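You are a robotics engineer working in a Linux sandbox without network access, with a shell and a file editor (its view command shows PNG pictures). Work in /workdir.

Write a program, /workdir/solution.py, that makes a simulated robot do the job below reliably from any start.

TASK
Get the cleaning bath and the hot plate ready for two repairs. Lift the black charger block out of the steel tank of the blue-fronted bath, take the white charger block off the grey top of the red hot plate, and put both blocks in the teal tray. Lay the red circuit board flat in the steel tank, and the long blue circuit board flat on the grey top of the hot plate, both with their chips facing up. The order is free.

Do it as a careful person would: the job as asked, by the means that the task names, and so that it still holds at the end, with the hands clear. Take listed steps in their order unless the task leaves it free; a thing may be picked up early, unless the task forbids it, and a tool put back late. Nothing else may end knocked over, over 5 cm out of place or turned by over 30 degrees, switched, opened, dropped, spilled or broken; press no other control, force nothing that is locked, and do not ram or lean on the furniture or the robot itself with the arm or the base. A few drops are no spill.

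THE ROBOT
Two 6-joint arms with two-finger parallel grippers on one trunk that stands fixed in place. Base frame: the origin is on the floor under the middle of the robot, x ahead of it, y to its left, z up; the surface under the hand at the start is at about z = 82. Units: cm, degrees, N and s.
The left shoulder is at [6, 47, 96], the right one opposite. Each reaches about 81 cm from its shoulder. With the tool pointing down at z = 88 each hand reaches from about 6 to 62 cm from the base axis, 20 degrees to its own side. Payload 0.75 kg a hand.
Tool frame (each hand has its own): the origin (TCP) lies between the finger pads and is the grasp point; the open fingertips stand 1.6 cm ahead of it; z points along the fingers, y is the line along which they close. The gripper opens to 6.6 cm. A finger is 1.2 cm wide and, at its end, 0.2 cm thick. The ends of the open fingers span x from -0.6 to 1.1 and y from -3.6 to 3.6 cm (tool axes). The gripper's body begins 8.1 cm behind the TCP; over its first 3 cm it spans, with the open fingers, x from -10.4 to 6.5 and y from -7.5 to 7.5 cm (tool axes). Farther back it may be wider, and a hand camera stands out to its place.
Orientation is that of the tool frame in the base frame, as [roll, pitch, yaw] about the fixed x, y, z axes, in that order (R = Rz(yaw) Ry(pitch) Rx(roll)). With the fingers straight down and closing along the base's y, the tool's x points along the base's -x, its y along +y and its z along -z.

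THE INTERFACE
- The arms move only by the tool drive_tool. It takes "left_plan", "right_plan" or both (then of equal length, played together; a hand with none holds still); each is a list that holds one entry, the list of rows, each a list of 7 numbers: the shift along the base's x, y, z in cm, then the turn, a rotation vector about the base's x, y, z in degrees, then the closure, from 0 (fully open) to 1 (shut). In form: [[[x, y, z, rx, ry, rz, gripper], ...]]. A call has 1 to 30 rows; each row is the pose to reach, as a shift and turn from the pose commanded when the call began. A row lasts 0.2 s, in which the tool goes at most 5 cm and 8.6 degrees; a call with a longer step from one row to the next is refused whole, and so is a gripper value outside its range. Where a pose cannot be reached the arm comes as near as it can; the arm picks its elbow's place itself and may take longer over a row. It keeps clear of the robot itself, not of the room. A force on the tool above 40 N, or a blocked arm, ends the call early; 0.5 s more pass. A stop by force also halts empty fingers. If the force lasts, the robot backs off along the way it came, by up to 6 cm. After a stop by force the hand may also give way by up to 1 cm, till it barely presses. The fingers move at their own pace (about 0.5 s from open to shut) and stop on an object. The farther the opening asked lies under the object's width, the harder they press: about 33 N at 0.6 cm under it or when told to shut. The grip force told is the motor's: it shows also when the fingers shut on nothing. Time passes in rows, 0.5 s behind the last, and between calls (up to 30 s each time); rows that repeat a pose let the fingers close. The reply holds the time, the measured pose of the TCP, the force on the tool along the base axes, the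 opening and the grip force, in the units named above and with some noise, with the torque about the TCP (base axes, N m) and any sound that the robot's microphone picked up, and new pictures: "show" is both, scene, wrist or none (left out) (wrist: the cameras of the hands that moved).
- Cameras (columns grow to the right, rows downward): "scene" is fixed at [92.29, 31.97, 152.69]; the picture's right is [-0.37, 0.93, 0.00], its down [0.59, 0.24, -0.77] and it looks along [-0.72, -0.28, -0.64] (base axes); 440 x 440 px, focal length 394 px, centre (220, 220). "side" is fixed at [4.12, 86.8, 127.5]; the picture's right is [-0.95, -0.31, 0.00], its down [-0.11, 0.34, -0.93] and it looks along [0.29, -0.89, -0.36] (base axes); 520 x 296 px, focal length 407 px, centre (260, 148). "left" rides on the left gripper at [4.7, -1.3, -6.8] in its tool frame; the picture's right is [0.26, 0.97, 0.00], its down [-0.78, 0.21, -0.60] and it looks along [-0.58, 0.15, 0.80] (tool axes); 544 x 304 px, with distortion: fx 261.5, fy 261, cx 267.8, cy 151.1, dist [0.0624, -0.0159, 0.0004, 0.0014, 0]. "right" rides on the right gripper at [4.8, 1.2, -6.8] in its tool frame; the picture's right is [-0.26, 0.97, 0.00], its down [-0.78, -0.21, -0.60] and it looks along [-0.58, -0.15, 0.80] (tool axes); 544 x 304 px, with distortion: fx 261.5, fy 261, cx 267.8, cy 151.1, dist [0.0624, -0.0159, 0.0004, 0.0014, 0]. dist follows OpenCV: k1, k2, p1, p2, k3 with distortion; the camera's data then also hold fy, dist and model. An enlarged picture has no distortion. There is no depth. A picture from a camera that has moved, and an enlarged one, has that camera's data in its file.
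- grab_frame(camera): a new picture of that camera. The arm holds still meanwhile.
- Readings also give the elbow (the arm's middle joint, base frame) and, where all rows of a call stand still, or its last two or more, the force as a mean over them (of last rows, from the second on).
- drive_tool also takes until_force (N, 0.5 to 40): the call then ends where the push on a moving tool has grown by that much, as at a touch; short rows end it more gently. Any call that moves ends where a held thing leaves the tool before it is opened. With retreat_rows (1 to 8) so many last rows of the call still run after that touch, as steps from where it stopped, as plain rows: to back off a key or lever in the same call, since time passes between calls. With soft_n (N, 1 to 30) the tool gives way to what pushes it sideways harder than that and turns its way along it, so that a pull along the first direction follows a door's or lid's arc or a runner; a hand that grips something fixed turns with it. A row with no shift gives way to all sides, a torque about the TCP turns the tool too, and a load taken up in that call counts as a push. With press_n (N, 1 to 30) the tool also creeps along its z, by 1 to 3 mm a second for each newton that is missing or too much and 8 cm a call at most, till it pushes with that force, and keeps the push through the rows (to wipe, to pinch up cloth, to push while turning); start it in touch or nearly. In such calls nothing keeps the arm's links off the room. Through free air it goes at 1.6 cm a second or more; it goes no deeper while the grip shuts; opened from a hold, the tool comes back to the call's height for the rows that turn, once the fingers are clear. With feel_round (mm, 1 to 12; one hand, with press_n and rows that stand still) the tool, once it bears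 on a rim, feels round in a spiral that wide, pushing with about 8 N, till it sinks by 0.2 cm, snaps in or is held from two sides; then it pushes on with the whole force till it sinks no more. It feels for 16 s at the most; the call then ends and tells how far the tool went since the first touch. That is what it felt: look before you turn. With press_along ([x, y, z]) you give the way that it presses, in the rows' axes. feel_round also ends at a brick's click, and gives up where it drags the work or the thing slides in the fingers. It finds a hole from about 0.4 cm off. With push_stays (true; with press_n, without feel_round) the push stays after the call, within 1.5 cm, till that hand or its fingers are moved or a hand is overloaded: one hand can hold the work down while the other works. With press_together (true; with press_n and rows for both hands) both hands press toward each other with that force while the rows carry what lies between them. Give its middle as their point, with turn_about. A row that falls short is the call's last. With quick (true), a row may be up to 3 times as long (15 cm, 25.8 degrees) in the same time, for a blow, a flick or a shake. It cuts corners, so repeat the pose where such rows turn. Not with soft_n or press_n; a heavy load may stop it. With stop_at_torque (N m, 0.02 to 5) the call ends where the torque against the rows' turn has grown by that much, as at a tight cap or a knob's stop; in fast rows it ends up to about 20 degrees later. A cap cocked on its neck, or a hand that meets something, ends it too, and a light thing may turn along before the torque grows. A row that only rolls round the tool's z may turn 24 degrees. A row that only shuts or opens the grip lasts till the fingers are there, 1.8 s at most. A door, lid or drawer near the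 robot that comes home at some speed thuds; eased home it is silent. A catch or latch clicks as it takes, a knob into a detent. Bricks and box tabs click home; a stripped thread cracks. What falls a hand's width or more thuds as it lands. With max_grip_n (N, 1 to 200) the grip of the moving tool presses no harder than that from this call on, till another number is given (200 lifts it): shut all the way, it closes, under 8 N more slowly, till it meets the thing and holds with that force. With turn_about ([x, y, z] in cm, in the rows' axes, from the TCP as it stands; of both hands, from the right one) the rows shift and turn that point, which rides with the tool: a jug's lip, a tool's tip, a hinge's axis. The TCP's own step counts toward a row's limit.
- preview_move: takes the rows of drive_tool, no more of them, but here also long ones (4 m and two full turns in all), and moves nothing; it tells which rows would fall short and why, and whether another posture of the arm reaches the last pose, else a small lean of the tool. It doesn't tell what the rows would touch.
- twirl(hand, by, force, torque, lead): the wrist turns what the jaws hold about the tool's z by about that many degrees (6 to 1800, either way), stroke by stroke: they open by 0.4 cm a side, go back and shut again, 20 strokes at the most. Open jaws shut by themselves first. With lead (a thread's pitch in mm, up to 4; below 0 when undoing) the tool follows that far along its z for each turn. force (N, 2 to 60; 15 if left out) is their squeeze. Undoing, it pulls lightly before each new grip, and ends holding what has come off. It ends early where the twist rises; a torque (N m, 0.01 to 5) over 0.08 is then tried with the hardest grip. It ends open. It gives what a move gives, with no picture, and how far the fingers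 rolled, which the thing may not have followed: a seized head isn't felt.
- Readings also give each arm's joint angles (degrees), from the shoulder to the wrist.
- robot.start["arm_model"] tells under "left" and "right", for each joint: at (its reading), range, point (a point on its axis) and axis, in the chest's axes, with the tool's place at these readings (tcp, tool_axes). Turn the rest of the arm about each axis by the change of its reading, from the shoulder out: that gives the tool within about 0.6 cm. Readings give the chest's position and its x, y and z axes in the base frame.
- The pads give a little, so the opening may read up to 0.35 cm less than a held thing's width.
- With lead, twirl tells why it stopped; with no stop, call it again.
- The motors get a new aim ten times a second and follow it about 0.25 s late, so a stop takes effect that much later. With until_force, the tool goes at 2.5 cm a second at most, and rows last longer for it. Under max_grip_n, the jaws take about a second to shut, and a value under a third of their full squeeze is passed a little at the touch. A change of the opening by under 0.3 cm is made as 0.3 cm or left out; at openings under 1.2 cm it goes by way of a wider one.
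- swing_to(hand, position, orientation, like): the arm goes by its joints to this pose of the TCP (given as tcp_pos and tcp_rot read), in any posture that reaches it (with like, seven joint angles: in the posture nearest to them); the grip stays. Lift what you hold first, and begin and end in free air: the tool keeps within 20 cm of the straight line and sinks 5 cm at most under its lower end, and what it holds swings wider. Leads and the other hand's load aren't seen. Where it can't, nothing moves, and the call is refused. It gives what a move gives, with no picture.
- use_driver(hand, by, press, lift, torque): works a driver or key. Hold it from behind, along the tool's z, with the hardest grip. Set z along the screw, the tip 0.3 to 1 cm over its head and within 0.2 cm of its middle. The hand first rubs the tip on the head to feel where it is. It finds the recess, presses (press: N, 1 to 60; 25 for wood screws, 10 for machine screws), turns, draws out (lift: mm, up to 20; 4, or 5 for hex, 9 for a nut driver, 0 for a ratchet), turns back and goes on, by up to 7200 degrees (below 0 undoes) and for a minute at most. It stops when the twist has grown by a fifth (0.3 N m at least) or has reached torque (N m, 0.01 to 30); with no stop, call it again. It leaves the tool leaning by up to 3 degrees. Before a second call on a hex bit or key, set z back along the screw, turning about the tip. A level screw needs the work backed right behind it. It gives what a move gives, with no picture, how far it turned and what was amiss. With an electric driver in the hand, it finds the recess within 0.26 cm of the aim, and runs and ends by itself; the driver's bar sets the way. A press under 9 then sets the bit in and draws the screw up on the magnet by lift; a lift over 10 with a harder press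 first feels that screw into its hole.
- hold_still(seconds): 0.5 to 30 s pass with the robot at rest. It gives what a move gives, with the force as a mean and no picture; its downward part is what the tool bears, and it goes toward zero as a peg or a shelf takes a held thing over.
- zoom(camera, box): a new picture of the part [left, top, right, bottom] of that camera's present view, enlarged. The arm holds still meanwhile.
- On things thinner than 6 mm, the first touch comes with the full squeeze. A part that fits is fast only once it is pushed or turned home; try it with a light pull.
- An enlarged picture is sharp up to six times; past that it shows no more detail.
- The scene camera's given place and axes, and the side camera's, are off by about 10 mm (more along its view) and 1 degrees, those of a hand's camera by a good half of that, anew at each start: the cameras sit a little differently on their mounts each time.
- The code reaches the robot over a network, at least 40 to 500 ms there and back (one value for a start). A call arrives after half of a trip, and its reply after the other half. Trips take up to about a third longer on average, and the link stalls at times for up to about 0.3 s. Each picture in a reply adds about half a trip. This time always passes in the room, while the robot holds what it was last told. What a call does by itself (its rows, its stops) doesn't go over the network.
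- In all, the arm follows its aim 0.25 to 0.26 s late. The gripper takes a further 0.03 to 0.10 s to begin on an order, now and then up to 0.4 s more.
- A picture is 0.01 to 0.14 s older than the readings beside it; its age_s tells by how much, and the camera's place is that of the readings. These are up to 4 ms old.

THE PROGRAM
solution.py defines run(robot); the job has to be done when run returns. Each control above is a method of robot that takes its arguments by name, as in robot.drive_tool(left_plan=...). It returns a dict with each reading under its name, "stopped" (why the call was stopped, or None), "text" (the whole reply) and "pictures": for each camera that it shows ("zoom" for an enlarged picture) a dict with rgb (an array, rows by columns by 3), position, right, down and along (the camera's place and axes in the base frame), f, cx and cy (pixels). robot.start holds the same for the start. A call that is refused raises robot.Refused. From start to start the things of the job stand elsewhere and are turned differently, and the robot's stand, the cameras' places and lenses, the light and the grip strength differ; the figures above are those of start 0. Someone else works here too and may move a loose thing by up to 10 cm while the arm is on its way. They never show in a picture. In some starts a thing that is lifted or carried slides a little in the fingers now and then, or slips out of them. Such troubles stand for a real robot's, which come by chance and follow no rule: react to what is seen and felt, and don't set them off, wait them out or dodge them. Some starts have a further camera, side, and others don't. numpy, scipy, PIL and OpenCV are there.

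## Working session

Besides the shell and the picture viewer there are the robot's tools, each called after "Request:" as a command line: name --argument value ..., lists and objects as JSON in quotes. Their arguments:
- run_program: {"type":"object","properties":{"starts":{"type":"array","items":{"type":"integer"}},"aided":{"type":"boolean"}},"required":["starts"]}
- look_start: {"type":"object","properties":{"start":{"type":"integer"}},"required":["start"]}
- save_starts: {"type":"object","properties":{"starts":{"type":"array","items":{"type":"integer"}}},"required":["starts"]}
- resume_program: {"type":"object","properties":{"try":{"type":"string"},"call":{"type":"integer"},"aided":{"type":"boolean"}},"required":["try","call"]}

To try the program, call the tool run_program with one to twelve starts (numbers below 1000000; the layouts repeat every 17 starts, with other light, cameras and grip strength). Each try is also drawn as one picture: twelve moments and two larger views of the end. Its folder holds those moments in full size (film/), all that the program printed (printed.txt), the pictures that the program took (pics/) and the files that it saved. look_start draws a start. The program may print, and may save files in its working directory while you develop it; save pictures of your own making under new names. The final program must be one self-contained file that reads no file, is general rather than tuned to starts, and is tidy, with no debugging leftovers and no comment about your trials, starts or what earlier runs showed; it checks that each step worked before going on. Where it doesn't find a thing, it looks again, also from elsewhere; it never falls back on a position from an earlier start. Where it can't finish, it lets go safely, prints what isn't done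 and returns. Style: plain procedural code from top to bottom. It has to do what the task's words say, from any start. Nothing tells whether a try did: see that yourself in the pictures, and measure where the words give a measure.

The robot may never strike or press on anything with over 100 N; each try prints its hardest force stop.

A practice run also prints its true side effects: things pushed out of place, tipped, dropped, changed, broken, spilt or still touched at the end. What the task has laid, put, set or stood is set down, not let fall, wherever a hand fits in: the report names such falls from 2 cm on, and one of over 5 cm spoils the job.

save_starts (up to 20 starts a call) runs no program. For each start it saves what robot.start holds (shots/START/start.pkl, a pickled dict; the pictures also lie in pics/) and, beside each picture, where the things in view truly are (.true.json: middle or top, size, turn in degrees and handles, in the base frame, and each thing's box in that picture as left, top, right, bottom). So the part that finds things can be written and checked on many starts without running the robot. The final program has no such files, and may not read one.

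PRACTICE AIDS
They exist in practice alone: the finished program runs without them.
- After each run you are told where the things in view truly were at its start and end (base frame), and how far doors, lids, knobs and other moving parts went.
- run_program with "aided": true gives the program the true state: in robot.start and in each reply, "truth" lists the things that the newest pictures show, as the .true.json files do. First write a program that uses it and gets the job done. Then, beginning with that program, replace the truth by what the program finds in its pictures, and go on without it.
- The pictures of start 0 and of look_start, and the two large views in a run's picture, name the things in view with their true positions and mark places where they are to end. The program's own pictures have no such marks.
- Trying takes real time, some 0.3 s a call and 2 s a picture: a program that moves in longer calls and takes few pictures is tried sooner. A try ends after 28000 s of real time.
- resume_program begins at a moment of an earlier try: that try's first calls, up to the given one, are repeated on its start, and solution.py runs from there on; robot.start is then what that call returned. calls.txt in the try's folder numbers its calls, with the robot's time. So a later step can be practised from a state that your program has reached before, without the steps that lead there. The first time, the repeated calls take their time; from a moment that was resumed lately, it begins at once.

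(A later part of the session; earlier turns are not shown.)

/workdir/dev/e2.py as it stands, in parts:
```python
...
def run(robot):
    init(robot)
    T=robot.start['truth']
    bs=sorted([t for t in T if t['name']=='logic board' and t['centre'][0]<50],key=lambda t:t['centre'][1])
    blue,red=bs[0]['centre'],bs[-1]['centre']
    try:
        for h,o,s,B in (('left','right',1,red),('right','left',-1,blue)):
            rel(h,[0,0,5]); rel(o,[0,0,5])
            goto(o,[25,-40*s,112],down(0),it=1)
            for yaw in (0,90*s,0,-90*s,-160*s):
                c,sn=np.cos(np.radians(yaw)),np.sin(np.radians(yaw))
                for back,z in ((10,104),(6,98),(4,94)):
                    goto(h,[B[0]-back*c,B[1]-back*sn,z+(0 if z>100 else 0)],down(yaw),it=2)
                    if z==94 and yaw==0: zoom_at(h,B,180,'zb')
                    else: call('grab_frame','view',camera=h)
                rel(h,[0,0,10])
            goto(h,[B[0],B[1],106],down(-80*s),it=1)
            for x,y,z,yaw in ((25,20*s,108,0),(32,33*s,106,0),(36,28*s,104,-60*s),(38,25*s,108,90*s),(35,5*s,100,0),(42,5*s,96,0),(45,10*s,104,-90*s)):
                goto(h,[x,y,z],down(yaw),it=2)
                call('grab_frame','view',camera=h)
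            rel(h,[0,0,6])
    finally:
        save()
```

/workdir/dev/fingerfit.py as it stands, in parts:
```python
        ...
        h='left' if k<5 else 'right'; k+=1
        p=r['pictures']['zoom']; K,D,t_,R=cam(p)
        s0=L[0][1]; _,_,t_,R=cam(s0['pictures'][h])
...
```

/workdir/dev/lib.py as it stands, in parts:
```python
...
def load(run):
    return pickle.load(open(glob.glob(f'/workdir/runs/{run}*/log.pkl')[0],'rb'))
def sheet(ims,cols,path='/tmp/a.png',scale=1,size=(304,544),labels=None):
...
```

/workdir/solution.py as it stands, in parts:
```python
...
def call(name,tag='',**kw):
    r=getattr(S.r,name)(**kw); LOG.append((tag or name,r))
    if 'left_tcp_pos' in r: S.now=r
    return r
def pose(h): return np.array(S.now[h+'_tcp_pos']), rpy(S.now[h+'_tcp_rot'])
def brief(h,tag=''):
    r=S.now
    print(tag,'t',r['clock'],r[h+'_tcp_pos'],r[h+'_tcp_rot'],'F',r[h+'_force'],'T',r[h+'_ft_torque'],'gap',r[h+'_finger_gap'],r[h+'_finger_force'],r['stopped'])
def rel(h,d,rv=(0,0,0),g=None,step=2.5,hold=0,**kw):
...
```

```bash
mkdir -p /workdir/src; cd /workdir; cat > src/a_geom.py <<'E'
"""Clear the cleaning bath and the hot plate, and lay a circuit board in each.

All lengths are in cm and all angles in degrees, in the robot's base frame.  A pose is a pair (place, axes).
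The pose of a hand is that of the point between its two fingertip edges.
"""
from types import SimpleNamespace

import cv2
import numpy as np
from scipy.ndimage import map_coordinates
from scipy.optimize import least_squares
from scipy.spatial.transform import Rotation

BENCH = 82.0
UP = np.array([0.0, 0.0, 1.0])
TIP = np.array([0.3, 0.0, 1.6])                 # the middle of the fingertip edges in the tool frame
OPEN = 6.6
FINGERS_DOWN = np.diag([-1.0, 1.0, -1.0])

BOARD = np.array([9.6, 4.6, 0.16])              # the bare board; its label lies towards +x
BOARD_RINGS = np.array([[-4.43, -1.86, 0.16], [4.43, -1.86, 0.16], [4.43, 1.86, 0.16], [-4.43, 1.86, 0.16]])


class Trouble(Exception):
    """A step did not work."""


# ---------------------------------------------------------------- geometry

def turn(vector):
    return Rotation.from_rotvec(vector, degrees=True).as_matrix()


def turn_vector(matrix):
    return Rotation.from_matrix(matrix).as_rotvec(degrees=True)


def spin(yaw):
    return turn([0.0, 0.0, yaw])


def wrap(angle, period=360.0):
    return (angle + period / 2) % period - period / 2


def unit(vector):
    return vector / np.linalg.norm(vector, axis=-1, keepdims=True)


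def heading(axes):
    """The yaw of a thing or a hand, told by its y axis."""
    return np.degrees(np.arctan2(-axes[0, 1], axes[1, 1]))


def hand_axes(yaw, lean=0.0):
    """Fingers down with the camera looking along yaw; a lean swings the fingertips that way."""
    return spin(yaw) @ turn([0.0, -lean, 0.0]) @ FINGERS_DOWN


def placed(pose, points):
    return pose[0] + np.asarray(points, float) @ pose[1].T


def local(pose, points):
    return (np.asarray(points, float) - pose[0]) @ pose[1]


def joined(outer, inner):
    return placed(outer, inner[0]), outer[1] @ inner[1]


def relative(outer, pose):
    return local(outer, pose[0]), outer[1].T @ pose[1]


def nudged(pose, change):
    """The pose shifted by change[:3] and turned about its own place by change[3:]."""
    return pose[0] + change[:3], turn(change[3:]) @ pose[1]


def difference(pose, other):
    return np.r_[pose[0] - other[0], turn_vector(pose[1] @ other[1].T)]


def raised(pose, height):
    return pose[0] + height * UP, pose[1]


# ---------------------------------------------------------------- cameras

def make_view(picture):
    axes = np.array([picture["right"], picture["down"], picture["along"]], float).T
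    return SimpleNamespace(
        rgb=np.asarray(picture["rgb"], np.float32),
        pose=(np.array(picture["position"], float), Rotation.from_matrix(axes).as_matrix()),
        focal=np.array([picture["f"], picture.get("fy", picture["f"])], float),
        centre=np.array([picture["cx"], picture["cy"]], float) - 0.5,
        dist=np.array(picture.get("dist", np.zeros(5)), float),
        clear=np.ones(picture["rgb"].shape[:2], np.float32))


def project(view, points, pose=None):
    """The pixels of points; those behind the camera land far outside the picture."""
    seen = local(pose or view.pose, points)
    x, y = (np.clip(seen[..., i] / np.maximum(seen[..., 2], 0.01), -1.7, 1.7) for i in (0, 1))
    k1, k2, p1, p2 = view.dist[:4]
    r2 = np.minimum(x * x + y * y, 2.5)
    radial = 1 + k1 * r2 + k2 * r2 * r2
    bent = np.stack([x * radial + 2 * p1 * x * y + p2 * (r2 + 2 * x * x),
                     y * radial + p1 * (r2 + 2 * y * y) + 2 * p2 * x * y], -1)
    return np.where(seen[..., 2:] > 0.5, bent * view.focal + view.centre, -999.0)


def sample(image, pixels):
    return map_coordinates(image, [pixels[..., 1], pixels[..., 0]], order=1)


def grid(size, scale):
    """Points of a plane, scale to the cm, around its middle."""
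    counts = [2 * int(round(side * scale / 2)) + 1 for side in size]
    x, y = np.meshgrid(*[(np.arange(n) - n // 2) / scale for n in counts])
    return np.stack([x, y, np.zeros_like(x)], -1)


def top_view(view, points):
    """The colours that the camera sees at a grid of points, and where it sees them at all."""
    pixels = project(view, points).astype(np.float32)
    return (cv2.remap(view.rgb, pixels, None, cv2.INTER_CUBIC, borderMode=cv2.BORDER_REPLICATE),
            cv2.remap(view.clear, pixels, None, cv2.INTER_LINEAR) > 0.99)

E
cat > src/b_arm.py <<'E'

# ---------------------------------------------------------------- the arms

def make_hand(robot, name):
    model = robot.start["arm_model"][name]
    points = np.array(model["point"])
    hand = SimpleNamespace(
        robot=robot, name=name, side=1 if name == "left" else -1, reply=robot.start, opening=OPEN,
        shoulder=points[1] + robot.start["chest position"],
        links=[np.linalg.norm(a - b) for a, b in ((points[3], points[1]), (points[5], points[3]))],
        length=np.linalg.norm(points[5] - model["tcp"]) + TIP[2],
        flaws=np.zeros(13), sightings=[], open_pictures=[])
    hand.aim = read_pose(hand)
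    hand.given_mount = relative(hand.aim, make_view(robot.start["pictures"][name]).pose)
    hand.mount = hand.given_mount
    return hand


def read_pose(hand):
    axes = Rotation.from_euler("xyz", hand.reply[hand.name + "_tcp_rot"], degrees=True).as_matrix()
    return hand.reply[hand.name + "_tcp_pos"] + axes @ TIP, axes


def gap(hand):
    return hand.reply[hand.name + "_finger_gap"]


def arm_shape(hand, pose):
    """Elbow, wrist, and the bearing of the wrist from the shoulder, for a pose of the hand."""
    wrist = pose[0] - hand.length * pose[1][:, 2]
    out = wrist - hand.shoulder
    span, (upper, fore) = np.linalg.norm(out), hand.links
    rise = np.arcsin(out[2] / span) + np.arccos(np.clip((span ** 2 + upper ** 2 - fore ** 2) / (2 * span * upper), -1, 1))
    elbow = hand.shoulder + upper * (np.cos(rise) * unit(out * [1, 1, 0]) + np.sin(rise) * UP)
    return elbow, wrist, np.degrees(np.arctan2(out[1], out[0]))


def wrist_roll(hand, pose):
    return wrap(heading(pose[1]) - arm_shape(hand, pose)[2])


def in_reach(hand, pose, spare=2.5):
    elbow, wrist, _ = arm_shape(hand, pose)
    bend = np.degrees(np.arccos(unit(wrist - elbow) @ pose[1][:, 2]))
    return (22 < np.linalg.norm(wrist - hand.shoulder) < sum(hand.links) - spare and 25 < bend < 118
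            and abs(wrist_roll(hand, pose)) < 155)


def flaw_effects(hand, pose):
    """How each flaw (six joint offsets, the tool's shift and turn, the stand's height) moves the hand."""
    elbow, wrist, bearing = arm_shape(hand, pose)
    across, forearm, tool = spin(bearing)[:, 1], unit(wrist - elbow), pose[1][:, 2]
    axes = np.array([UP, across, across, forearm, unit(np.cross(forearm, tool)), tool])
    points = np.array([hand.shoulder, hand.shoulder, elbow, wrist, wrist, wrist])
    effects = np.zeros((6, 13))
    effects[:3, :6], effects[3:, :6] = np.radians(np.cross(axes, pose[0] - points)).T, axes.T
    effects[:3, 6:9], effects[3:, 9:12], effects[2, 12] = pose[1], pose[1], 1.0
    return effects


def corrected(hand, pose):
    return nudged(pose, flaw_effects(hand, pose) @ hand.flaws)


def uncorrected(hand, pose):
    guess = nudged(pose, -flaw_effects(hand, pose) @ hand.flaws)
    return nudged(pose, -flaw_effects(hand, guess) @ hand.flaws)


def hand_pose(hand):
    return corrected(hand, read_pose(hand))


def drive(hand, poses):
    """Command the poses, one a row, in the frame of the readings."""
    closure = float(np.clip(1 - hand.opening / OPEN, 0, 1))
    for first in range(0, len(poses), 20):
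        part = poses[first:first + 20]
        tcp = placed(hand.aim, -TIP)
        rows = [[*map(float, placed(pose, -TIP) - tcp), *map(float, turn_vector(pose[1] @ hand.aim[1].T)), closure]
                for pose in part]
        hand.reply = hand.robot.drive_tool(**{hand.name + "_plan": [rows]})
        hand.aim = part[-1]
        if hand.reply["stopped"]:
            hand.aim = read_pose(hand)
            raise Trouble(f"the {hand.name} hand was stopped: {hand.reply['stopped']}")


def way(hand, start, end, step):
    """Poses along a straight line; the hand turns the way round that its wrist allows."""
    yaws = [wrist_roll(hand, pose) + arm_shape(hand, pose)[2] for pose in (start, end)]
    twist = yaws[1] - yaws[0]
    rest = turn_vector(spin(-twist) @ end[1] @ start[1].T)
    count = int(max(np.linalg.norm(end[0] - start[0]) / step, (abs(twist) + np.linalg.norm(rest)) / 7)) + 1
    return [(start[0] + part * (end[0] - start[0]), spin(part * twist) @ turn(part * rest) @ start[1])
            for part in np.arange(1, count + 1) / count]


def move(hand, pose, step=2.5, rest=1):
    poses = way(hand, hand.aim, uncorrected(hand, pose), step)
    drive(hand, poses + poses[-1:] * rest)


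def set_opening(hand, opening):
    hand.opening = opening
    drive(hand, [hand.aim] * 4)


def steer(hand, start, end, step=0.5):
    """Go on from start to end, making up for how far the soft joints have left the hand off start."""
    lag = difference(start, hand_pose(hand))
    poses = way(hand, hand.aim, nudged(hand.aim, difference(end, start) + lag), step)
    drive(hand, poses + poses[-1:])


# ---------------------------------------------------------------- the hand cameras

def finger_edges(opening):
    """The three straight edges that outline each fingertip, as (start, end) in the hand's frame."""
    edges = []
    for side in (-1, 1):
        near, far = (np.array([x, side * (opening / 2 - 0.012), 0.0]) for x in (0.49, -0.49))
        back = near + [0.0, side * 0.22, 0.0]
        own = [(far + [-0.877, side * 0.245, -2.5], far), (far, near), (back, back + [0.52, side * 1.08, -2.5])]
        edges += own if side < 0 else [edge[::-1] for edge in own]
    return np.array(edges)


def edge_points(view, edges, count, pose=None):
    """Points along edges, with their pixels and the edges' normals in the picture."""
    run = edges[:, 1:] - edges[:, :1]
    points = (edges[:, :1] + np.linspace(0.08, 0.92, count)[:, None] * run).reshape(-1, 3)
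    pixels = project(view, points, pose)
    along = project(view, points + 0.01 * np.repeat(run[:, 0], count, 0), pose) - pixels
    return points, pixels, unit(np.c_[-along[:, 1], along[:, 0]] + 1e-9)


def find_mount(hand, view):
    """Find how the camera sits on the hand from the outline of the open fingers."""
    bright = cv2.GaussianBlur(np.max(hand.open_pictures, axis=0), (0, 0), 0.8)
    points, _, normals = edge_points(view, finger_edges(OPEN), 12, hand.given_mount)
    steps = np.arange(-2.0, 2.01, 0.1)
    shifts = np.stack(np.meshgrid(steps, steps, steps[::3]), -1).reshape(-1, 1, 3)
    pixels = project(view, points - shifts, hand.given_mount)
    outside, inside = (sample(bright, pixels + side * 2.5 * normals) + 20 for side in (1, -1))
    contrast = np.minimum(np.log(outside / inside), 0.6).mean(1)
    change = np.r_[shifts[contrast.argmax(), 0], 0.0, 0.0, 0.0]
    for width in (4, 3, 2):
        offsets = np.arange(-width, width + 0.01, 0.1)
        pixels = project(view, points, nudged(hand.given_mount, change))
        across = pixels[:, None] + offsets[:, None] * normals[:, None]
        slope = np.gradient(map_coordinates(bright, [across[..., 1], across[..., 0]], order=3), axis=1)
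        found, sharp = pixels + offsets[slope.argmax(1), None] * normals, slope.max(1) > 0.4

        def misses(change):
            off = project(view, points, nudged(hand.given_mount, change)) - found
            return np.r_[(off * normals).sum(1)[sharp], 0.8 * change[3:]]

        fit = least_squares(misses, change, loss="cauchy", f_scale=0.4)
        change = fit.x
    hand.mount = nudged(hand.given_mount, change)
    return np.sum(abs(fit.fun[:-3]) < 0.7) / len(points)


def finger_mask(hand, view, opening):
    """1 where the fingers leave the picture free."""
    clear = np.ones(view.rgb.shape[:2], np.uint8)
    for side in (-1, 1):
        inner = opening / 2 - 0.1
        corners = [[x, side * (inner + y), -height] for height, xs, ys in
                   ((-0.1, (-0.6, 0.6), (0.0, 0.45)), (5.0, (-2.4, 1.7), (0.3, 2.7))) for x in xs for y in ys]
        seen = local(hand.mount, corners)
        pixels = seen[:, :2] / seen[:, 2:] * view.focal + view.centre
        cv2.fillConvexPoly(clear, cv2.convexHull(np.vstack([pixels, project(view, corners, hand.mount)[:4]]).astype(np.int32)), 0)
        rows, columns = clear.shape
        cv2.fillConvexPoly(clear, cv2.convexHull(np.vstack([pixels[4:], [[columns * (side > 0), rows]]]).astype(np.int32)), 0)
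    return clear.astype(np.float32)


def look(hand):
    """A picture of the hand's camera, with the camera's place put right."""
    view = make_view(hand.robot.grab_frame(camera=hand.name)["pictures"][hand.name])
    view.reading = joined(view.pose, relative(hand.given_mount, (np.zeros(3), np.eye(3))))
    view.opening = gap(hand)
    if view.opening > OPEN - 0.05:
        hand.open_pictures.append(view.rgb.max(2))
    return put_right(hand, view)


def put_right(hand, view):
    view.pose = joined(corrected(hand, view.reading), hand.mount)
    view.clear = finger_mask(hand, view, view.opening)
    return view

E
cat > src/c_board.py <<'E'

# ---------------------------------------------------------------- finding the boards

def board_pattern(points, colour):
    """The look of a board at points of its own frame, and where the pattern counts."""
    x, y = points[..., 0], points[..., 1]
    pattern = np.full(x.shape + (3,), 170.0, np.float32)
    for (cx, cy), (dx, dy), paint in (((0, 0), BOARD[:2] / 2, colour), ((0, 0), (0.75, 0.75), (40, 40, 40)),
                                      ((-2.05, 1.0), (0.65, 0.55), (40, 40, 40)), ((-4.4, 0), (0.4, 0.45), (120, 120, 120)),
                                      ((3.0, -0.2), (0.85, 1.5), (180, 175, 140))):
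        pattern[(abs(x - cx) < dx) & (abs(y - cy) < dy)] = paint
    return pattern, (abs(x) < BOARD[0] / 2 + 0.5) & (abs(y) < BOARD[1] / 2 + 0.5)


def find_rings(view, pose, leeway):
    """The pixels of a board's four gold rings near where the pose has them, and how well each matches."""
    scale = 30
    radius = np.linalg.norm(grid((0.75, 0.75), scale), axis=-1)
    ring = cv2.GaussianBlur(((radius > 0.12) & (radius < 0.26)).astype(np.float32), (0, 0), 1.5)
    patch = grid([2 * leeway + 0.8] * 2, scale)
    pixels, scores = [], []
    for centre in BOARD_RINGS:
        rgb, clear = top_view(view, placed(pose, patch + centre))
        gold = np.minimum(rgb[..., 0], rgb[..., 1]) - 0.6 * rgb[..., 2]
        strength, likeness = (cv2.matchTemplate(gold, ring, way) for way in (cv2.TM_CCOEFF, cv2.TM_CCOEFF_NORMED))
        likeness *= cv2.matchTemplate(1 - clear.astype(np.float32), (radius < 0.3).astype(np.float32), cv2.TM_CCORR) < 0.5
        merit = (strength * likeness.clip(0) ** 2)[1:-1, 1:-1]
        row, column = np.add(np.unravel_index(merit.argmax(), merit.shape), 1)
        fine = [np.clip(0.5 * (a - c) / min(a - 2 * b + c, -1e-6), -1, 1) for a, b, c in
                (strength[row, column - 1:column + 2], strength[row - 1:row + 2, column])]
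        offset = (np.add([column, row], fine) - len(strength) // 2) / scale
        pixels.append(project(view, placed(pose, centre + [*offset, 0.0])))
        scores.append(likeness[row, column])
    return np.array(pixels), np.array(scores)


def fit_board(view, pose):
    """The full pose of a board from its four rings, or None if they do not bear it out."""
    for leeway in (0.7, 0.25):
        pixels, scores = find_rings(view, pose, leeway)
        if scores.min() < 0.4:
            return None
        start = pose
        fit = least_squares(lambda change: np.r_[(project(view, placed(nudged(start, change), BOARD_RINGS)) - pixels).ravel(),
                                                 0.01 * change[3:5]], np.zeros(6))
        pose = nudged(start, fit.x)
    return pose if abs(fit.fun[:8]).max() < 0.35 else None


def calibrate(hand):
    """Work out the arm's flaws from its sightings of a board that lies level on the bench."""
    spread = np.r_[[2.5] * 6, [0.4] * 3, [0.7] * 3, 0.3]
    noise = np.array([0.2, 0.2, 0.15, 0.5, 0.5, 0.3])
    readings, boards = zip(*hand.sightings)
    effects = [flaw_effects(hand, reading) for reading in readings]
    last = joined(corrected(hand, readings[-1]), boards[-1])

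    def misses(values):
        board = np.r_[values[13:15], BENCH], spin(values[15])
        truths = [joined(board, relative(seen, (np.zeros(3), np.eye(3)))) for seen in boards]
        return np.concatenate([(difference(truth, reading) - effect @ values[:13]) / noise
                               for truth, reading, effect in zip(truths, readings, effects)] + [values[:13] / spread])

    fit = least_squares(misses, np.r_[hand.flaws, last[0][:2], heading(last[1])], loss="soft_l1", f_scale=2.0)
    hand.flaws = fit.x[:13]
    return fit.fun[:-13].reshape(-1, 6) * noise

E
cat > dev/dbg.py <<'E'

import pickle
np.set_printoptions(precision=2, suppress=True, linewidth=200)
LOG = []
class Spy:
    def __init__(s, r):
        s.r, s.start, s.Refused = r, r.start, r.Refused; LOG.append(('start', r.start)); s.truth = r.start.get('truth')
    def __getattr__(s, n):
        def f(**kw):
            r = getattr(s.r, n)(**kw); LOG.append((n, r))
            if r.get('truth'): s.truth = r['truth']
            return r
        return f
def save(): pickle.dump(LOG, open('log.pkl', 'wb'))
def tell(hand, tag, target=None):
    r = hand.reply; p = hand_pose(hand); n = hand.name
    print(tag.ljust(7), r['clock'], p[0], difference(p, target) if target else '', 'F', r[n + '_force'], r[n + '_ft_torque'], 'gap', gap(hand), r[n + '_finger_force'])
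E
cat > dev/e5.py <<'E'
def rough_board(view,pose,col):
    pts=placed(pose,grid((20,15),6)); rgb,clear=top_view(view,pts+[0,0,.16])
    pat,m=board_pattern(grid((10.6,5.6),6),col)
    k=cv2.matchTemplate(rgb,pat,cv2.TM_CCOEFF_NORMED); i,j=np.unravel_index(k.argmax(),k.shape)
    return pts[i+pat.shape[0]//2,j+pat.shape[1]//2],pose[1]
def viewpose(c,yaw,h,back): return np.array(c)-spin(yaw)@[back,0,0]+h*UP,hand_axes(yaw)
def run(robot):
    robot=Spy(robot)
    try: go(robot)
    finally: save()
def go(robot):
    H={n:make_hand(robot,n) for n in('left','right')}
    T=robot.start['truth']
    bs=sorted([t for t in T if t['name']=='logic board' and t['centre'][0]<50],key=lambda t:t['centre'][1])
    park=lambda h:move(h,(np.array([25,40*h.side,110.]),hand_axes(0)))
    for h in H.values(): move(h,raised(hand_pose(h),5)); park(h)
    for n,b,col in(('left',bs[-1],(120,28,28)),('right',bs[0],(20,50,110))):
        h=H[n]; B=(np.r_[b['centre'][:2],BENCH],spin(b['yaw']+90))
        yaw=min([b['yaw']+90,b['yaw']-90],key=lambda y:abs(wrist_roll(h,(B[0],hand_axes(y)))))
        views=[]
        for y,ht,back in((yaw+70,18,7),(yaw-70,18,7),(yaw,18,8),(yaw,12,4)):
            move(h,viewpose(B[0],y,ht+2,back)); move(h,viewpose(B[0],y,ht,back),1); views.append(look(h))
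        print('mount',find_mount(h,views[0]),difference(h.mount,h.given_mount))
        for v in views:
            put_right(h,v); f=fit_board(v,rough_board(v,B,col))
            if f: h.sightings.append((v.reading,relative(corrected(h,v.reading),f)))
        print(calibrate(h),h.flaws)
        B=joined(corrected(h,h.sightings[-1][0]),h.sightings[-1][1]); print('board',B[0],turn_vector(B[1]))
        flip=spin(wrap(yaw-heading(B[1]))//1>90 and 180 or (180 if abs(wrap(yaw-heading(B[1])))>90 else 0))
        for roll,press in((0,0.3),(0,0.7),(1.5,0.4),(-1.5,0.4),(3,0.4)):
            G=lambda back,ht:joined(B,(flip@[-back,0,0]+ht*UP,flip@turn([roll,0,0])@FINGERS_DOWN))
            move(h,G(3,10)); move(h,G(3,6),1); at=G(3,6)
            for back,ht in((3,4),(2.5,2.5)):
                steer(h,at,G(back,ht)); at=G(back,ht); tell(h,'steer',at)
                v=look(h); f=fit_board(v,rough_board(v,B,col))
                print('  seen',difference(f,B) if f else None)
                if f: B=f
            for back,ht in((0,1.5),(0,0.7)):
                steer(h,at,G(back,ht)); at=G(back,ht); tell(h,'steer',at)
            steer(h,at,G(0,-press),0.2); tell(h,'down',G(0,0))
            set_opening(h,3.6); tell(h,'shut',G(0,0)); look(h)
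            move(h,G(0,4),0.6); tell(h,'up'); look(h); print('ROLL',roll,press,gap(h),[ (t['centre'],t['tilt']) for t in robot.truth if t['name']=='logic board'])
            move(h,G(0,-0.7),0.4); tell(h,'put',G(0,0)); set_opening(h,OPEN)
        move(h,G(0,20)); park(h)
E
cat src/a_geom.py src/b_arm.py src/c_board.py dev/dbg.py dev/e5.py > solution.py; python3 -c "import solution"
```

```text
(no output)
```

Request:
run_program --starts '[2]' --aided true

```text
start 2: the program ran to its end; ended at 292 s after 185 calls; force stops 0; side effects: none; picture: runs/006_start2/film.png
truly, at the start (base frame, cm): wall charger middle [36.6, 33.1, 92.5], turned -92.0 degrees; job tray middle [41.0, 5.0, 83.2], turned 0.0 degrees; wall charger middle [38.5, -31.1, 92.5], turned -33.0 degrees; logic board middle [28.0, 7.5, 82.2], turned 18.0 degrees; ultrasonic bath tank top [36.7, 33.1, 91.2], turned -90.0 degrees; logic board middle [27.2, -8.3, 82.2], turned -26.0 degrees; preheater plate top [39.0, -29.0, 91.2], turned -90.0 degrees; ultrasonic bath stop button middle [27.8, 25.4, 87.0], slid to -0.0 (shut 0.0, open 0.3); preheater middle [39.0, -29.0, 86.6], turned -90.0 degrees; preheater heat dial middle [29.0, -29.3, 85.6], turned to 0.0 degrees (shut 0.0, open 240.0); ultrasonic bath middle [36.7, 33.1, 89.3], turned -90.0 degrees; ultrasonic bath time dial middle [27.0, 34.0, 86.5], turned to 120.0 degrees (shut 0.0, open 240.0); mended lead left half middle [52.1, 12.3, 82.4]; preheater power switch middle [29.6, -35.5, 86.0], turned to -12.0 degrees (shut -12.0, open 12.0); tweezers middle [52.0, -18.0, 82.4], turned -80.0 degrees; mended lead left plug middle [52.0, 18.6, 82.6], turned -88.0 degrees
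truly, at the end (base frame, cm): wall charger middle [36.6, 33.1, 92.5], turned -92.0 degrees; job tray middle [41.0, 5.0, 83.2], turned 0.0 degrees; wall charger middle [38.5, -31.1, 92.5], turned -33.0 degrees; logic board middle [27.5, 4.6, 82.2], turned 17.0 degrees; ultrasonic bath tank top [36.7, 33.1, 91.2], turned -90.0 degrees; logic board middle [25.9, -10.0, 82.2], turned -29.0 degrees; preheater plate top [39.0, -29.0, 91.2], turned -90.0 degrees; preheater power switch middle [29.6, -35.5, 86.0], turned to -12.0 degrees (shut -12.0, open 12.0); ultrasonic bath middle [36.7, 33.1, 89.3], turned -90.0 degrees; preheater heat dial middle [29.0, -29.3, 85.6], turned to 0.0 degrees (shut 0.0, open 240.0); preheater middle [39.0, -29.0, 86.6], turned -90.0 degrees; ultrasonic bath cord middle [43.9, 43.1, 83.3]; ultrasonic bath plug middle [43.5, 52.1, 84.2], turned -88.0 degrees; screwdriver middle [50.7, -37.2, 82.6], turned 0.0 degrees; preheater cord middle [51.1, -33.8, 83.7]; preheater plug middle [56.1, -39.0, 84.3], turned -90.0 degrees
truly, parts that move: ultrasonic bath stop button slides from 0 (shut) to 3 (open) mm: -0 at the start, -0 to -0 on the way, -0 at the end; preheater heat dial turns from 0 (shut) to 240 (open) degrees: 0 at the start, 0 to 0 on the way, 0 at the end; ultrasonic bath time dial turns from 0 (shut) to 240 (open) degrees: 120 at the start, 120 to 120 on the way, 120 at the end; preheater power switch turns from -12 (shut) to 12 (open) degrees: -12 at the start, -12 to -12 on the way, -12 at the end; ultrasonic bath start button slides from 0 (shut) to 3 (open) mm: -0 at the start, -0 to -0 on the way, -0 at the end
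0.11  0.01  0.41 -0.75 -0.16] F [3.8, 2.6, 10.3] [-0.55, -0.03, -0.01] gap 4.49 30.2
up      236.7 [26.95 -8.75 84.72]  F [-1.3, 0.0, -8.0] [0.22, -0.23, -0.01] gap 4.49 30.4
ROLL 1.5 0.4 4.49 [([27.5, 4.6, 82.2], 0), ([26.1, -9.7, 84.9], 3)]
put     240.1 [27.26 -8.18 82.09] [-0.13 -0.05  0.07  0.75  0.56 -0.04] F [-0.3, 2.1, 10.9] [-0.54, 0.0, 0.04] gap 4.49 30.8
steer   247.2 [ 26.13 -10.88  85.9 ] [ 0.06 -0.07 -0.12 -0.08  0.09 -0.07] F [2.1, 1.9, 5.8] [-0.29, 0.18, 0.06] gap 6.59 0.1
  seen None
steer   248.8 [ 26.17 -10.6   84.33] [-0.11 -0.24 -0.19 -0.33  0.25 -0.03] F [-2.0, -5.3, 4.0] [-0.28, 0.15, -0.02] gap 6.59 0.1
  seen None
steer   251.1 [27.35 -8.26 83.27] [-0.04 -0.13 -0.25 -0.16  0.14 -0.15] F [-4.1, -12.2, 1.0] [0.29, -0.12, -0.01] gap 6.59 0.1
steer   252.4 [27.41 -8.01 82.73] [ 0.02  0.12  0.02  0.2  -0.03  0.07] F [-0.2, -1.2, 2.9] [-0.22, 0.2, -0.04] gap 6.59 0.1
down    254.4 [27.47 -7.91 82.08] [ 0.09  0.22  0.07  0.65 -0.48  0.  ] F [-2.0, -5.4, 7.8] [0.35, 0.28, 0.01] gap 6.59 0.1
shut    256.1 [27.04 -7.69 82.06] [-0.35  0.44  0.05  0.71 -0.17  0.11] F [-3.2, -4.8, 7.8] [0.22, 0.07, -0.07] gap 4.49 29.5
up      258.7 [26.95 -8.77 84.77]  F [-0.8, 0.7, -9.3] [0.25, -0.24, 0.03] gap 4.49 28.8
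ROLL -1.5 0.4 4.49 [([27.5, 4.6, 82.2], 0), ([25.9, -10.1, 84.9], 3)]
put     262.1 [27.16 -8.17 82.08] [-0.22 -0.04  0.06  0.75  0.62  0.12] F [1.6, 2.9, 7.2] [-0.24, 0.12, -0.09] gap 4.49 29.4
steer   269.3 [ 26.1  -10.81  85.92] [ 0.04  0.   -0.1   0.38  0.28  0.11] F [-1.0, -1.4, 3.4] [0.11, -0.04, 0.01] gap 6.59 0.1
  seen None
steer   271.1 [ 26.27 -10.54  84.47] [-0.02 -0.18 -0.06 -0.01 -0.06  0.04] F [0.4, -2.6, 4.3] [-0.23, 0.26, 0.01] gap 6.59 0.0
  seen None
steer   273.3 [27.25 -8.32 83.17] [-0.15 -0.19 -0.34 -0.41  0.24  0.02] F [-6.7, -12.6, -0.2] [0.32, -0.12, -0.07] gap 6.59 0.1
steer   274.6 [27.27 -8.25 82.73] [-0.12 -0.12  0.02 -0.5   0.29  0.02] F [-5.6, -11.1, 3.0] [-0.26, 0.18, 0.01] gap 6.59 0.0
down    276.6 [27.54 -7.85 82.15] [ 0.15  0.28  0.13  0.31 -0.35 -0.54] F [1.2, 2.6, 15.7] [-0.81, -0.14, -0.22] gap 6.57 0.0
shut    278.2 [28.07 -7.96 82.08] [ 0.68  0.17  0.06  0.56 -0.93 -0.54] F [3.4, 1.1, 13.5] [-0.65, -0.05, -0.05] gap 4.54 32.7
up      281.1 [26.93 -8.72 84.78]  F [-1.0, 0.9, -9.0] [0.23, -0.3, -0.03] gap 4.54 31.7
ROLL 3 0.4 4.54 [([27.5, 4.6, 82.2], 0), ([25.5, -10.5, 84.9], 2)]
put     284.5 [27.19 -8.16 82.15] [-0.2  -0.03  0.14  0.68  0.62  0.08] F [1.0, 3.2, 7.5] [-0.41, -0.02, 0.04] gap 4.54 32.3
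```

```bash
cd /workdir; grep -v "^steer" runs/006_start2/printed.txt | cut -c1-150 | head -64
```

```text
mount 1.0 [-0.44  0.23 -0.09 -0.25 -0.09  0.09]
[[-0.06  0.02 -0.03 -0.2  -0.28 -0.01]
 [ 0.06  0.05 -0.04 -0.24  0.11 -0.02]
 [-0.   -0.07  0.08  0.4   0.2   0.03]] [ 0.03  1.27 -1.87 -1.47 -0.4  -0.03  0.34 -0.   -0.06  0.3  -0.18 -0.    0.03]
board [28.42  7.03 81.98] [ -0.46   0.24 108.8 ]
  seen [ 0.78 -4.42 -0.    0.17  0.19 -0.42]
  seen [-0.11  0.08 -0.05 -0.13  0.07  0.03]
down    43.8 [29.19  2.45 81.87] [ 0.09 -0.25 -0.05 -0.39 -0.26  0.27] F [1.2, -3.5, 4.5] [0.28, 0.24, 0.05] gap 6.59 0.1
shut    45.4 [28.94  2.36 81.86] [-0.16 -0.34 -0.06 -0.46 -0.07  0.17] F [-2.4, 2.8, 6.2] [-0.17, 0.25, 0.03] gap 4.49 29.1
up      48.1 [28.63  3.42 84.08]  F [-0.8, 0.5, -8.5] [-0.24, -0.31, -0.05] gap 4.49 29.3
ROLL 0 0.3 4.49 [([28.3, 4.0, 84.5], 2), ([27.2, -8.3, 82.2], 0)]
put     51.5 [29.05  2.75 81.93] [-0.05  0.06  0.01 -0.68  0.57 -0.12] F [2.0, -5.0, 8.1] [0.55, 0.15, 0.02] gap 4.49 29.3
  seen [-0.19  0.27  0.02 -0.08 -0.04 -0.18]
  seen [ 0.    0.02  0.    0.07  0.01 -0.04]
down    67.4 [28.88  2.75 81.87] [-0.04 -0.23 -0.07 -0.17  0.02 -0.7 ] F [-1.5, 3.2, 11.3] [0.44, 0.5, -0.16] gap 6.59 0.0
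shut    69.0 [28.8   2.52 81.87] [-0.12 -0.46 -0.08 -0.65 -0.13 -0.69] F [0.1, 0.1, 12.6] [0.48, 0.59, -0.07] gap 4.49 29.4
up      71.9 [28.45  3.7  84.13]  F [-2.5, 1.6, -9.7] [-0.27, -0.24, -0.04] gap 4.49 29.4
ROLL 0 0.7 4.49 [([28.0, 4.4, 84.5], 3), ([27.2, -8.3, 82.2], 0)]
put     75.3 [28.86  2.98 81.91] [-0.06  0.01 -0.04 -0.51  0.75  0.01] F [2.3, -4.6, 6.0] [0.39, 0.1, -0.02] gap 4.49 29.4
  seen [-0.24  0.32 -0.02  0.01 -0.06 -0.07]
  seen [ 0.01 -0.01  0.02  0.    0.06 -0.01]
down    90.5 [28.7   3.04 81.94] [ 0.02 -0.25  0.   -0.23 -0.07 -0.22] F [-2.0, 3.2, 7.0] [0.39, 0.32, -0.05] gap 6.59 0.0
shut    92.2 [28.73  2.87 81.95] [ 0.04 -0.42  0.01 -0.71 -0.23 -0.11] F [3.5, -6.2, 9.5] [0.46, 0.52, -0.01] gap 4.49 29.8
up      94.8 [28.19  3.96 84.2 ]  F [0.2, -1.1, -7.8] [-0.29, -0.27, -0.01] gap 4.49 29.6
ROLL 1.5 0.4 4.49 [([27.8, 4.6, 84.5], 2), ([27.2, -8.3, 82.2], 0)]
put     98.2 [28.56  3.32 82.01] [-0.13  0.03  0.07 -0.7   0.71 -0.11] F [2.4, -4.5, 7.1] [0.45, 0.2, 0.01] gap 4.49 29.9
  seen [-0.3   0.27  0.01  0.03  0.03 -0.08]
  seen [-0.    0.01 -0.02 -0.03 -0.02  0.01]
down    113.3 [28.38  3.43 81.94] [-0.   -0.14  0.   -0.01 -0.14  0.49] F [-2.7, 3.0, 14.1] [0.72, -0.15, 0.23] gap 6.57 0.1
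shut    114.9 [28.86  3.4  81.9 ] [ 0.48 -0.17 -0.03 -0.52 -0.53  0.4 ] F [1.6, 0.8, 11.3] [0.66, -0.04, 0.06] gap 4.49 30.5
up      117.5 [27.94  4.3  84.25]  F [-1.3, 1.9, -9.1] [-0.3, -0.23, -0.02] gap 4.49 30.2
ROLL -1.5 0.4 4.49 [([27.5, 4.9, 84.6], 3), ([27.2, -8.3, 82.2], 0)]
put     121.1 [28.3   3.62 81.97] [-0.08  0.04  0.03 -0.52  0.71 -0.1 ] F [2.4, -4.5, 8.3] [0.54, 0.0, 0.03] gap 4.49 30.3
  seen [-0.21  0.17  0.02 -0.05  0.11 -0.37]
  seen [ 0.01 -0.01 -0.01  0.02 -0.13  0.05]
down    136.2 [28.29  3.3  82.07] [ 0.11 -0.43  0.12 -0.67 -0.21 -0.01] F [1.4, -3.4, 10.3] [0.33, 0.57, -0.02] gap 6.58 0.1
shut    137.9 [28.22  3.18 82.  ] [ 0.04 -0.56  0.05 -0.96 -0.3  -0.1 ] F [0.3, -3.7, 9.4] [0.43, 0.16, 0.02] gap 4.49 30.2
up      140.5 [27.7   4.46 84.25]  F [-1.3, 1.3, -9.6] [-0.27, -0.23, -0.03] gap 4.49 30.3
ROLL 3 0.4 4.49 [([27.2, 5.3, 84.5], 2), ([27.2, -8.3, 82.2], 0)]
put     143.9 [28.05  3.7  82.11] [-0.13 -0.03  0.16 -0.79  0.79 -0.21] F [1.4, -4.0, 6.3] [0.47, 0.13, -0.01] gap 4.49 30.4
mount 1.0 [-0.64 -0.34 -0.11  0.45  0.34  0.07]
[[ 0.07 -0.05  0.03  0.41  0.04  0.25]
 [-0.05  0.   -0.16  0.21 -0.47 -0.09]
 [-0.07  0.06  0.15 -0.36  0.23 -0.02]
 [ 0.04 -0.01 -0.   -0.32  0.02 -0.11]] [-0.07  1.99 -2.29 -1.42  0.95 -0.82  0.51  0.12 -0.13  0.08 -0.01 -0.06  0.07]
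board [27.73 -8.22 82.02] [ 0.28 -0.18 63.38]
  seen [-0.07  0.17  0.   -0.35  0.17  0.14]
  seen [-0.03 -0.01 -0.01 -0.08  0.03 -0.01]
down    187.2 [27.61 -7.93 81.99] [-0.01  0.12 -0.03  0.45 -0.07  0.1 ] F [1.4, 4.7, 13.0] [-0.65, -0.12, -0.12] gap 6.58 0.1
shut    188.9 [27.74 -8.02 81.95] [ 0.11  0.02 -0.07  0.4  -0.16  0.1 ] F [0.0, -0.8, 9.9] [-0.15, -0.03, 0.01] gap 4.49 30.0
up      191.7 [27.18 -8.65 84.78]  F [-0.3, 0.5, -8.0] [0.24, -0.22, 0.03] gap 4.49 30.0
ROLL 0 0.3 4.49 [([27.5, 4.6, 82.2], 0), ([26.7, -8.9, 85.0], 2)]
put     195.1 [27.45 -8.06 82.01] [-0.18 -0.01 -0.01  0.59  0.66  0.21] F [0.3, 2.1, 8.9] [-0.55, 0.09, -0.01] gap 4.49 30.0
  seen [-0.24 -0.1   0.    0.08 -0.12  0.09]
  seen [-0.01  0.02 -0.01 -0.03  0.14 -0.02]
down    209.8 [27.4  -7.98 81.98] [ 0.02  0.15 -0.03  0.08 -0.03  0.81] F [-0.5, -1.4, 17.1] [-0.46, 0.78, 0.29] gap 6.59 0.0
shut    211.4 [27.4  -7.82 81.99] [ 0.02  0.32 -0.02  0.53 -0.26  0.63] F [1.1, 0.7, 15.9] [-0.5, 0.45, 0.09] gap 4.49 29.9
up      214.3 [26.91 -8.71 84.75]  F [-0.8, -0.2, -9.2] [0.22, -0.23, 0.06] gap 4.49 29.7
ROLL 0 0.7 4.49 [([27.5, 4.6, 82.2], 0), ([26.3, -9.1, 85.0], 2)]
put     217.7 [27.23 -8.22 82.02] [-0.16 -0.09  0.01  0.59  0.5   0.04] F [0.5, 3.2, 7.5] [-0.45, 0.01, 0.01] gap 4.49 29.9
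  seen None
  seen None
down    232.2 [27.54 -7.82 82.06] [ 0.15  0.31  0.04  0.42 -0.31 -0.06] F [2.3, 3.8, 11.8] [-0.64, -0.12, -0.08] gap 6.57 0.1
shut    233.8 [27.96 -8.02 82.03] [ 0.57  0.11  0.01  0.41 -0.75 -0.16] F [3.8, 2.6, 10.3] [-0.55, -0.03, -0.01] gap 4.49 30.2
```

```bash
cd /workdir; python3 -c "
import sys; sys.path.insert(0,'dev')
from lib import *
L=load('006')
P=[list(r['pictures'].values())[0] for t,r in L[1:] if r.get('pictures')]
sheet([P[i]['rgb'] for i in (3,4,5,6,7,23,28,29,30)],3,scale=0.9)
"
```

```text
(no output)
```

View /tmp/a.png

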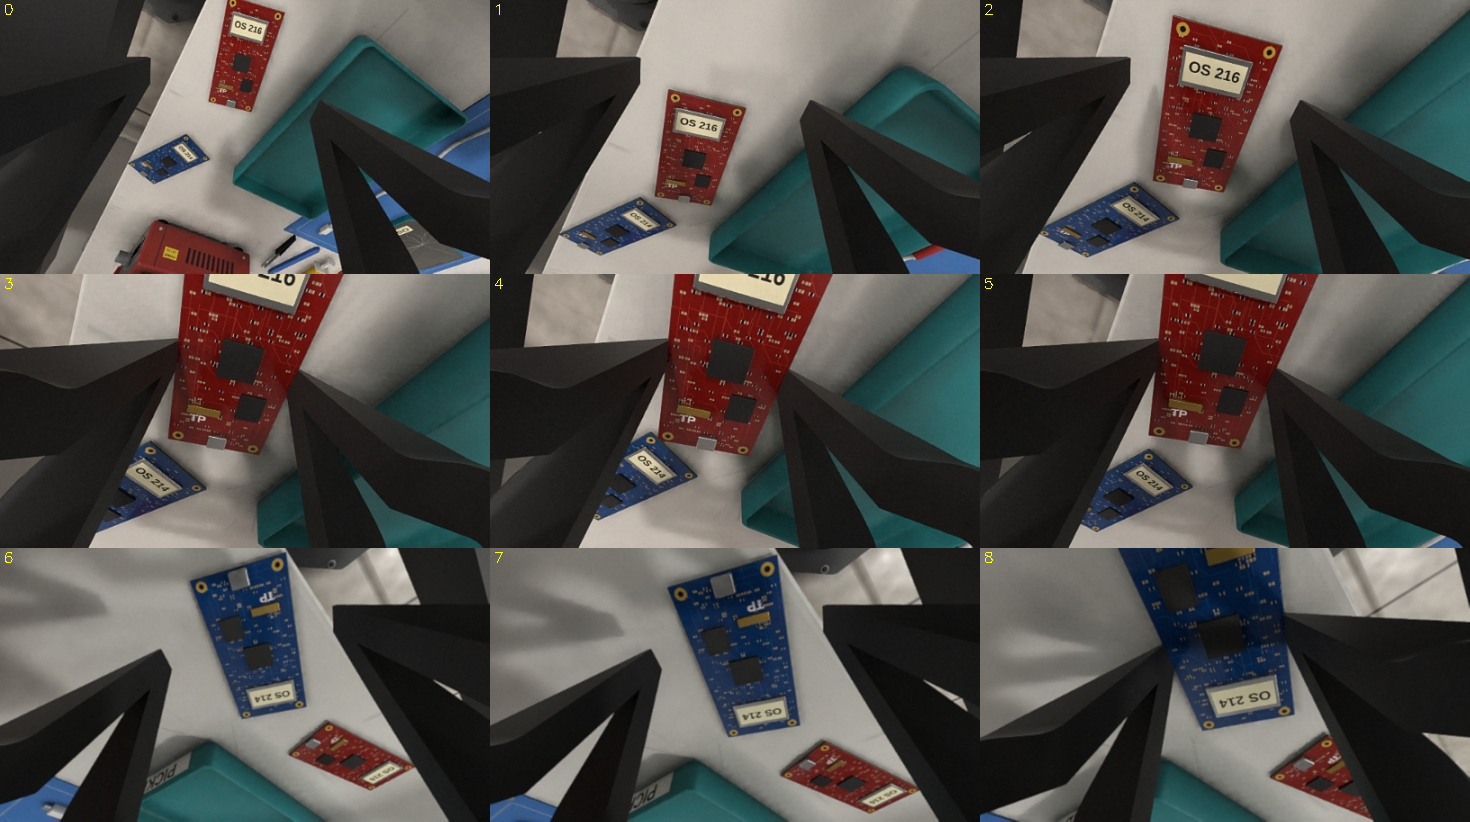

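```bash
cd /workdir; cat > dev/e6.py <<'E'
def rough_board(view,pose,col):
    pts=placed(pose,grid((24,19),6)); rgb,clear=top_view(view,pts+[0,0,.16])
    pat,m=board_pattern(grid((10.6,5.6),6),col)
    k=cv2.matchTemplate(rgb,pat,cv2.TM_CCOEFF_NORMED); i,j=np.unravel_index(k.argmax(),k.shape)
    return pts[i+pat.shape[0]//2,j+pat.shape[1]//2],pose[1]
def viewpose(c,yaw,h,back): return np.array(c,float)-spin(yaw)@[back,0,0]+h*UP,hand_axes(yaw)
V=[]
def run(robot):
    robot=Spy(robot)
    try: go(robot)
    finally:
        for v in V: v.rgb=v.rgb.astype('u1'); v.clear=v.clear.astype('u1')
        pickle.dump(dict(views=V,start=robot.start),open('views.pkl','wb'))
def go(robot):
    H={n:make_hand(robot,n) for n in('left','right')}
    T=robot.start['truth']
    bs=sorted([t for t in T if t['name']=='logic board' and t['centre'][0]<50],key=lambda t:t['centre'][1])
    get=lambda n:np.array([t.get('centre',t.get('top')) for t in T if t['name']==n][0])
    park=lambda h:move(h,(np.array([22,36*h.side,110.]),hand_axes(0)))
    for h in H.values(): move(h,(np.r_[hand_pose(h)[0][:2],108],hand_axes(0))); park(h)
    for n,b,col in(('left',bs[-1],(120,28,28)),('right',bs[0],(20,50,110))):
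        h=H[n]; B=(np.r_[b['centre'][:2],BENCH],spin(b['yaw']+90)); s=h.side
        views=[]
        def see(p,tag):
            if not in_reach(h,p): print('out of reach',tag,p[0])
            move(h,raised(p,1.5)); move(h,p,1); v=look(h); v.tag=tag; v.hand=n; v.truth=robot.truth; views.append(v); V.append(v)
        for x,y,z,yaw in((22,36,112,0),(22,22,112,0),(20,8,106,0),(34,20,106,-80)): see((np.array([x,y*s,z*1.]),hand_axes(yaw*s)),'survey')
        for y,ht,back in((-110,18,7),(-40,18,7),(30,18,7)): see(viewpose(B[0],y*s,ht,back),'cal')
        print('mount',find_mount(h,views[0]),difference(h.mount,h.given_mount))
        for v in views[2:]:
            put_right(h,v); f=fit_board(v,rough_board(v,B,col))
            if f: h.sightings.append((v.reading,relative(corrected(h,v.reading),f)))
        print(len(h.sightings),abs(calibrate(h)).max(0),h.flaws)
        for v in views: put_right(h,v)
        move(h,raised(hand_pose(h),7))
        c=get('job tray'); c[2]=84.5
        see(viewpose(c+[0,3*s,0],-45*s,20,13),'tray')
        c=get('ultrasonic bath tank' if s>0 else 'preheater plate')+[0,0,5.3*(s>0)]
        for y,ht,back in((0,14,8),(-90,14,8),(60,12,7),(0,6,4),(-90,6,4)): see(viewpose(c,y*s,ht,back),'bath' if s>0 else 'plate')
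        move(h,raised(hand_pose(h),8)); park(h)
E
cat src/a_geom.py src/b_arm.py src/c_board.py dev/dbg.py dev/e6.py > solution.py; python3 -c "import solution"
```

```text
(no output)
```

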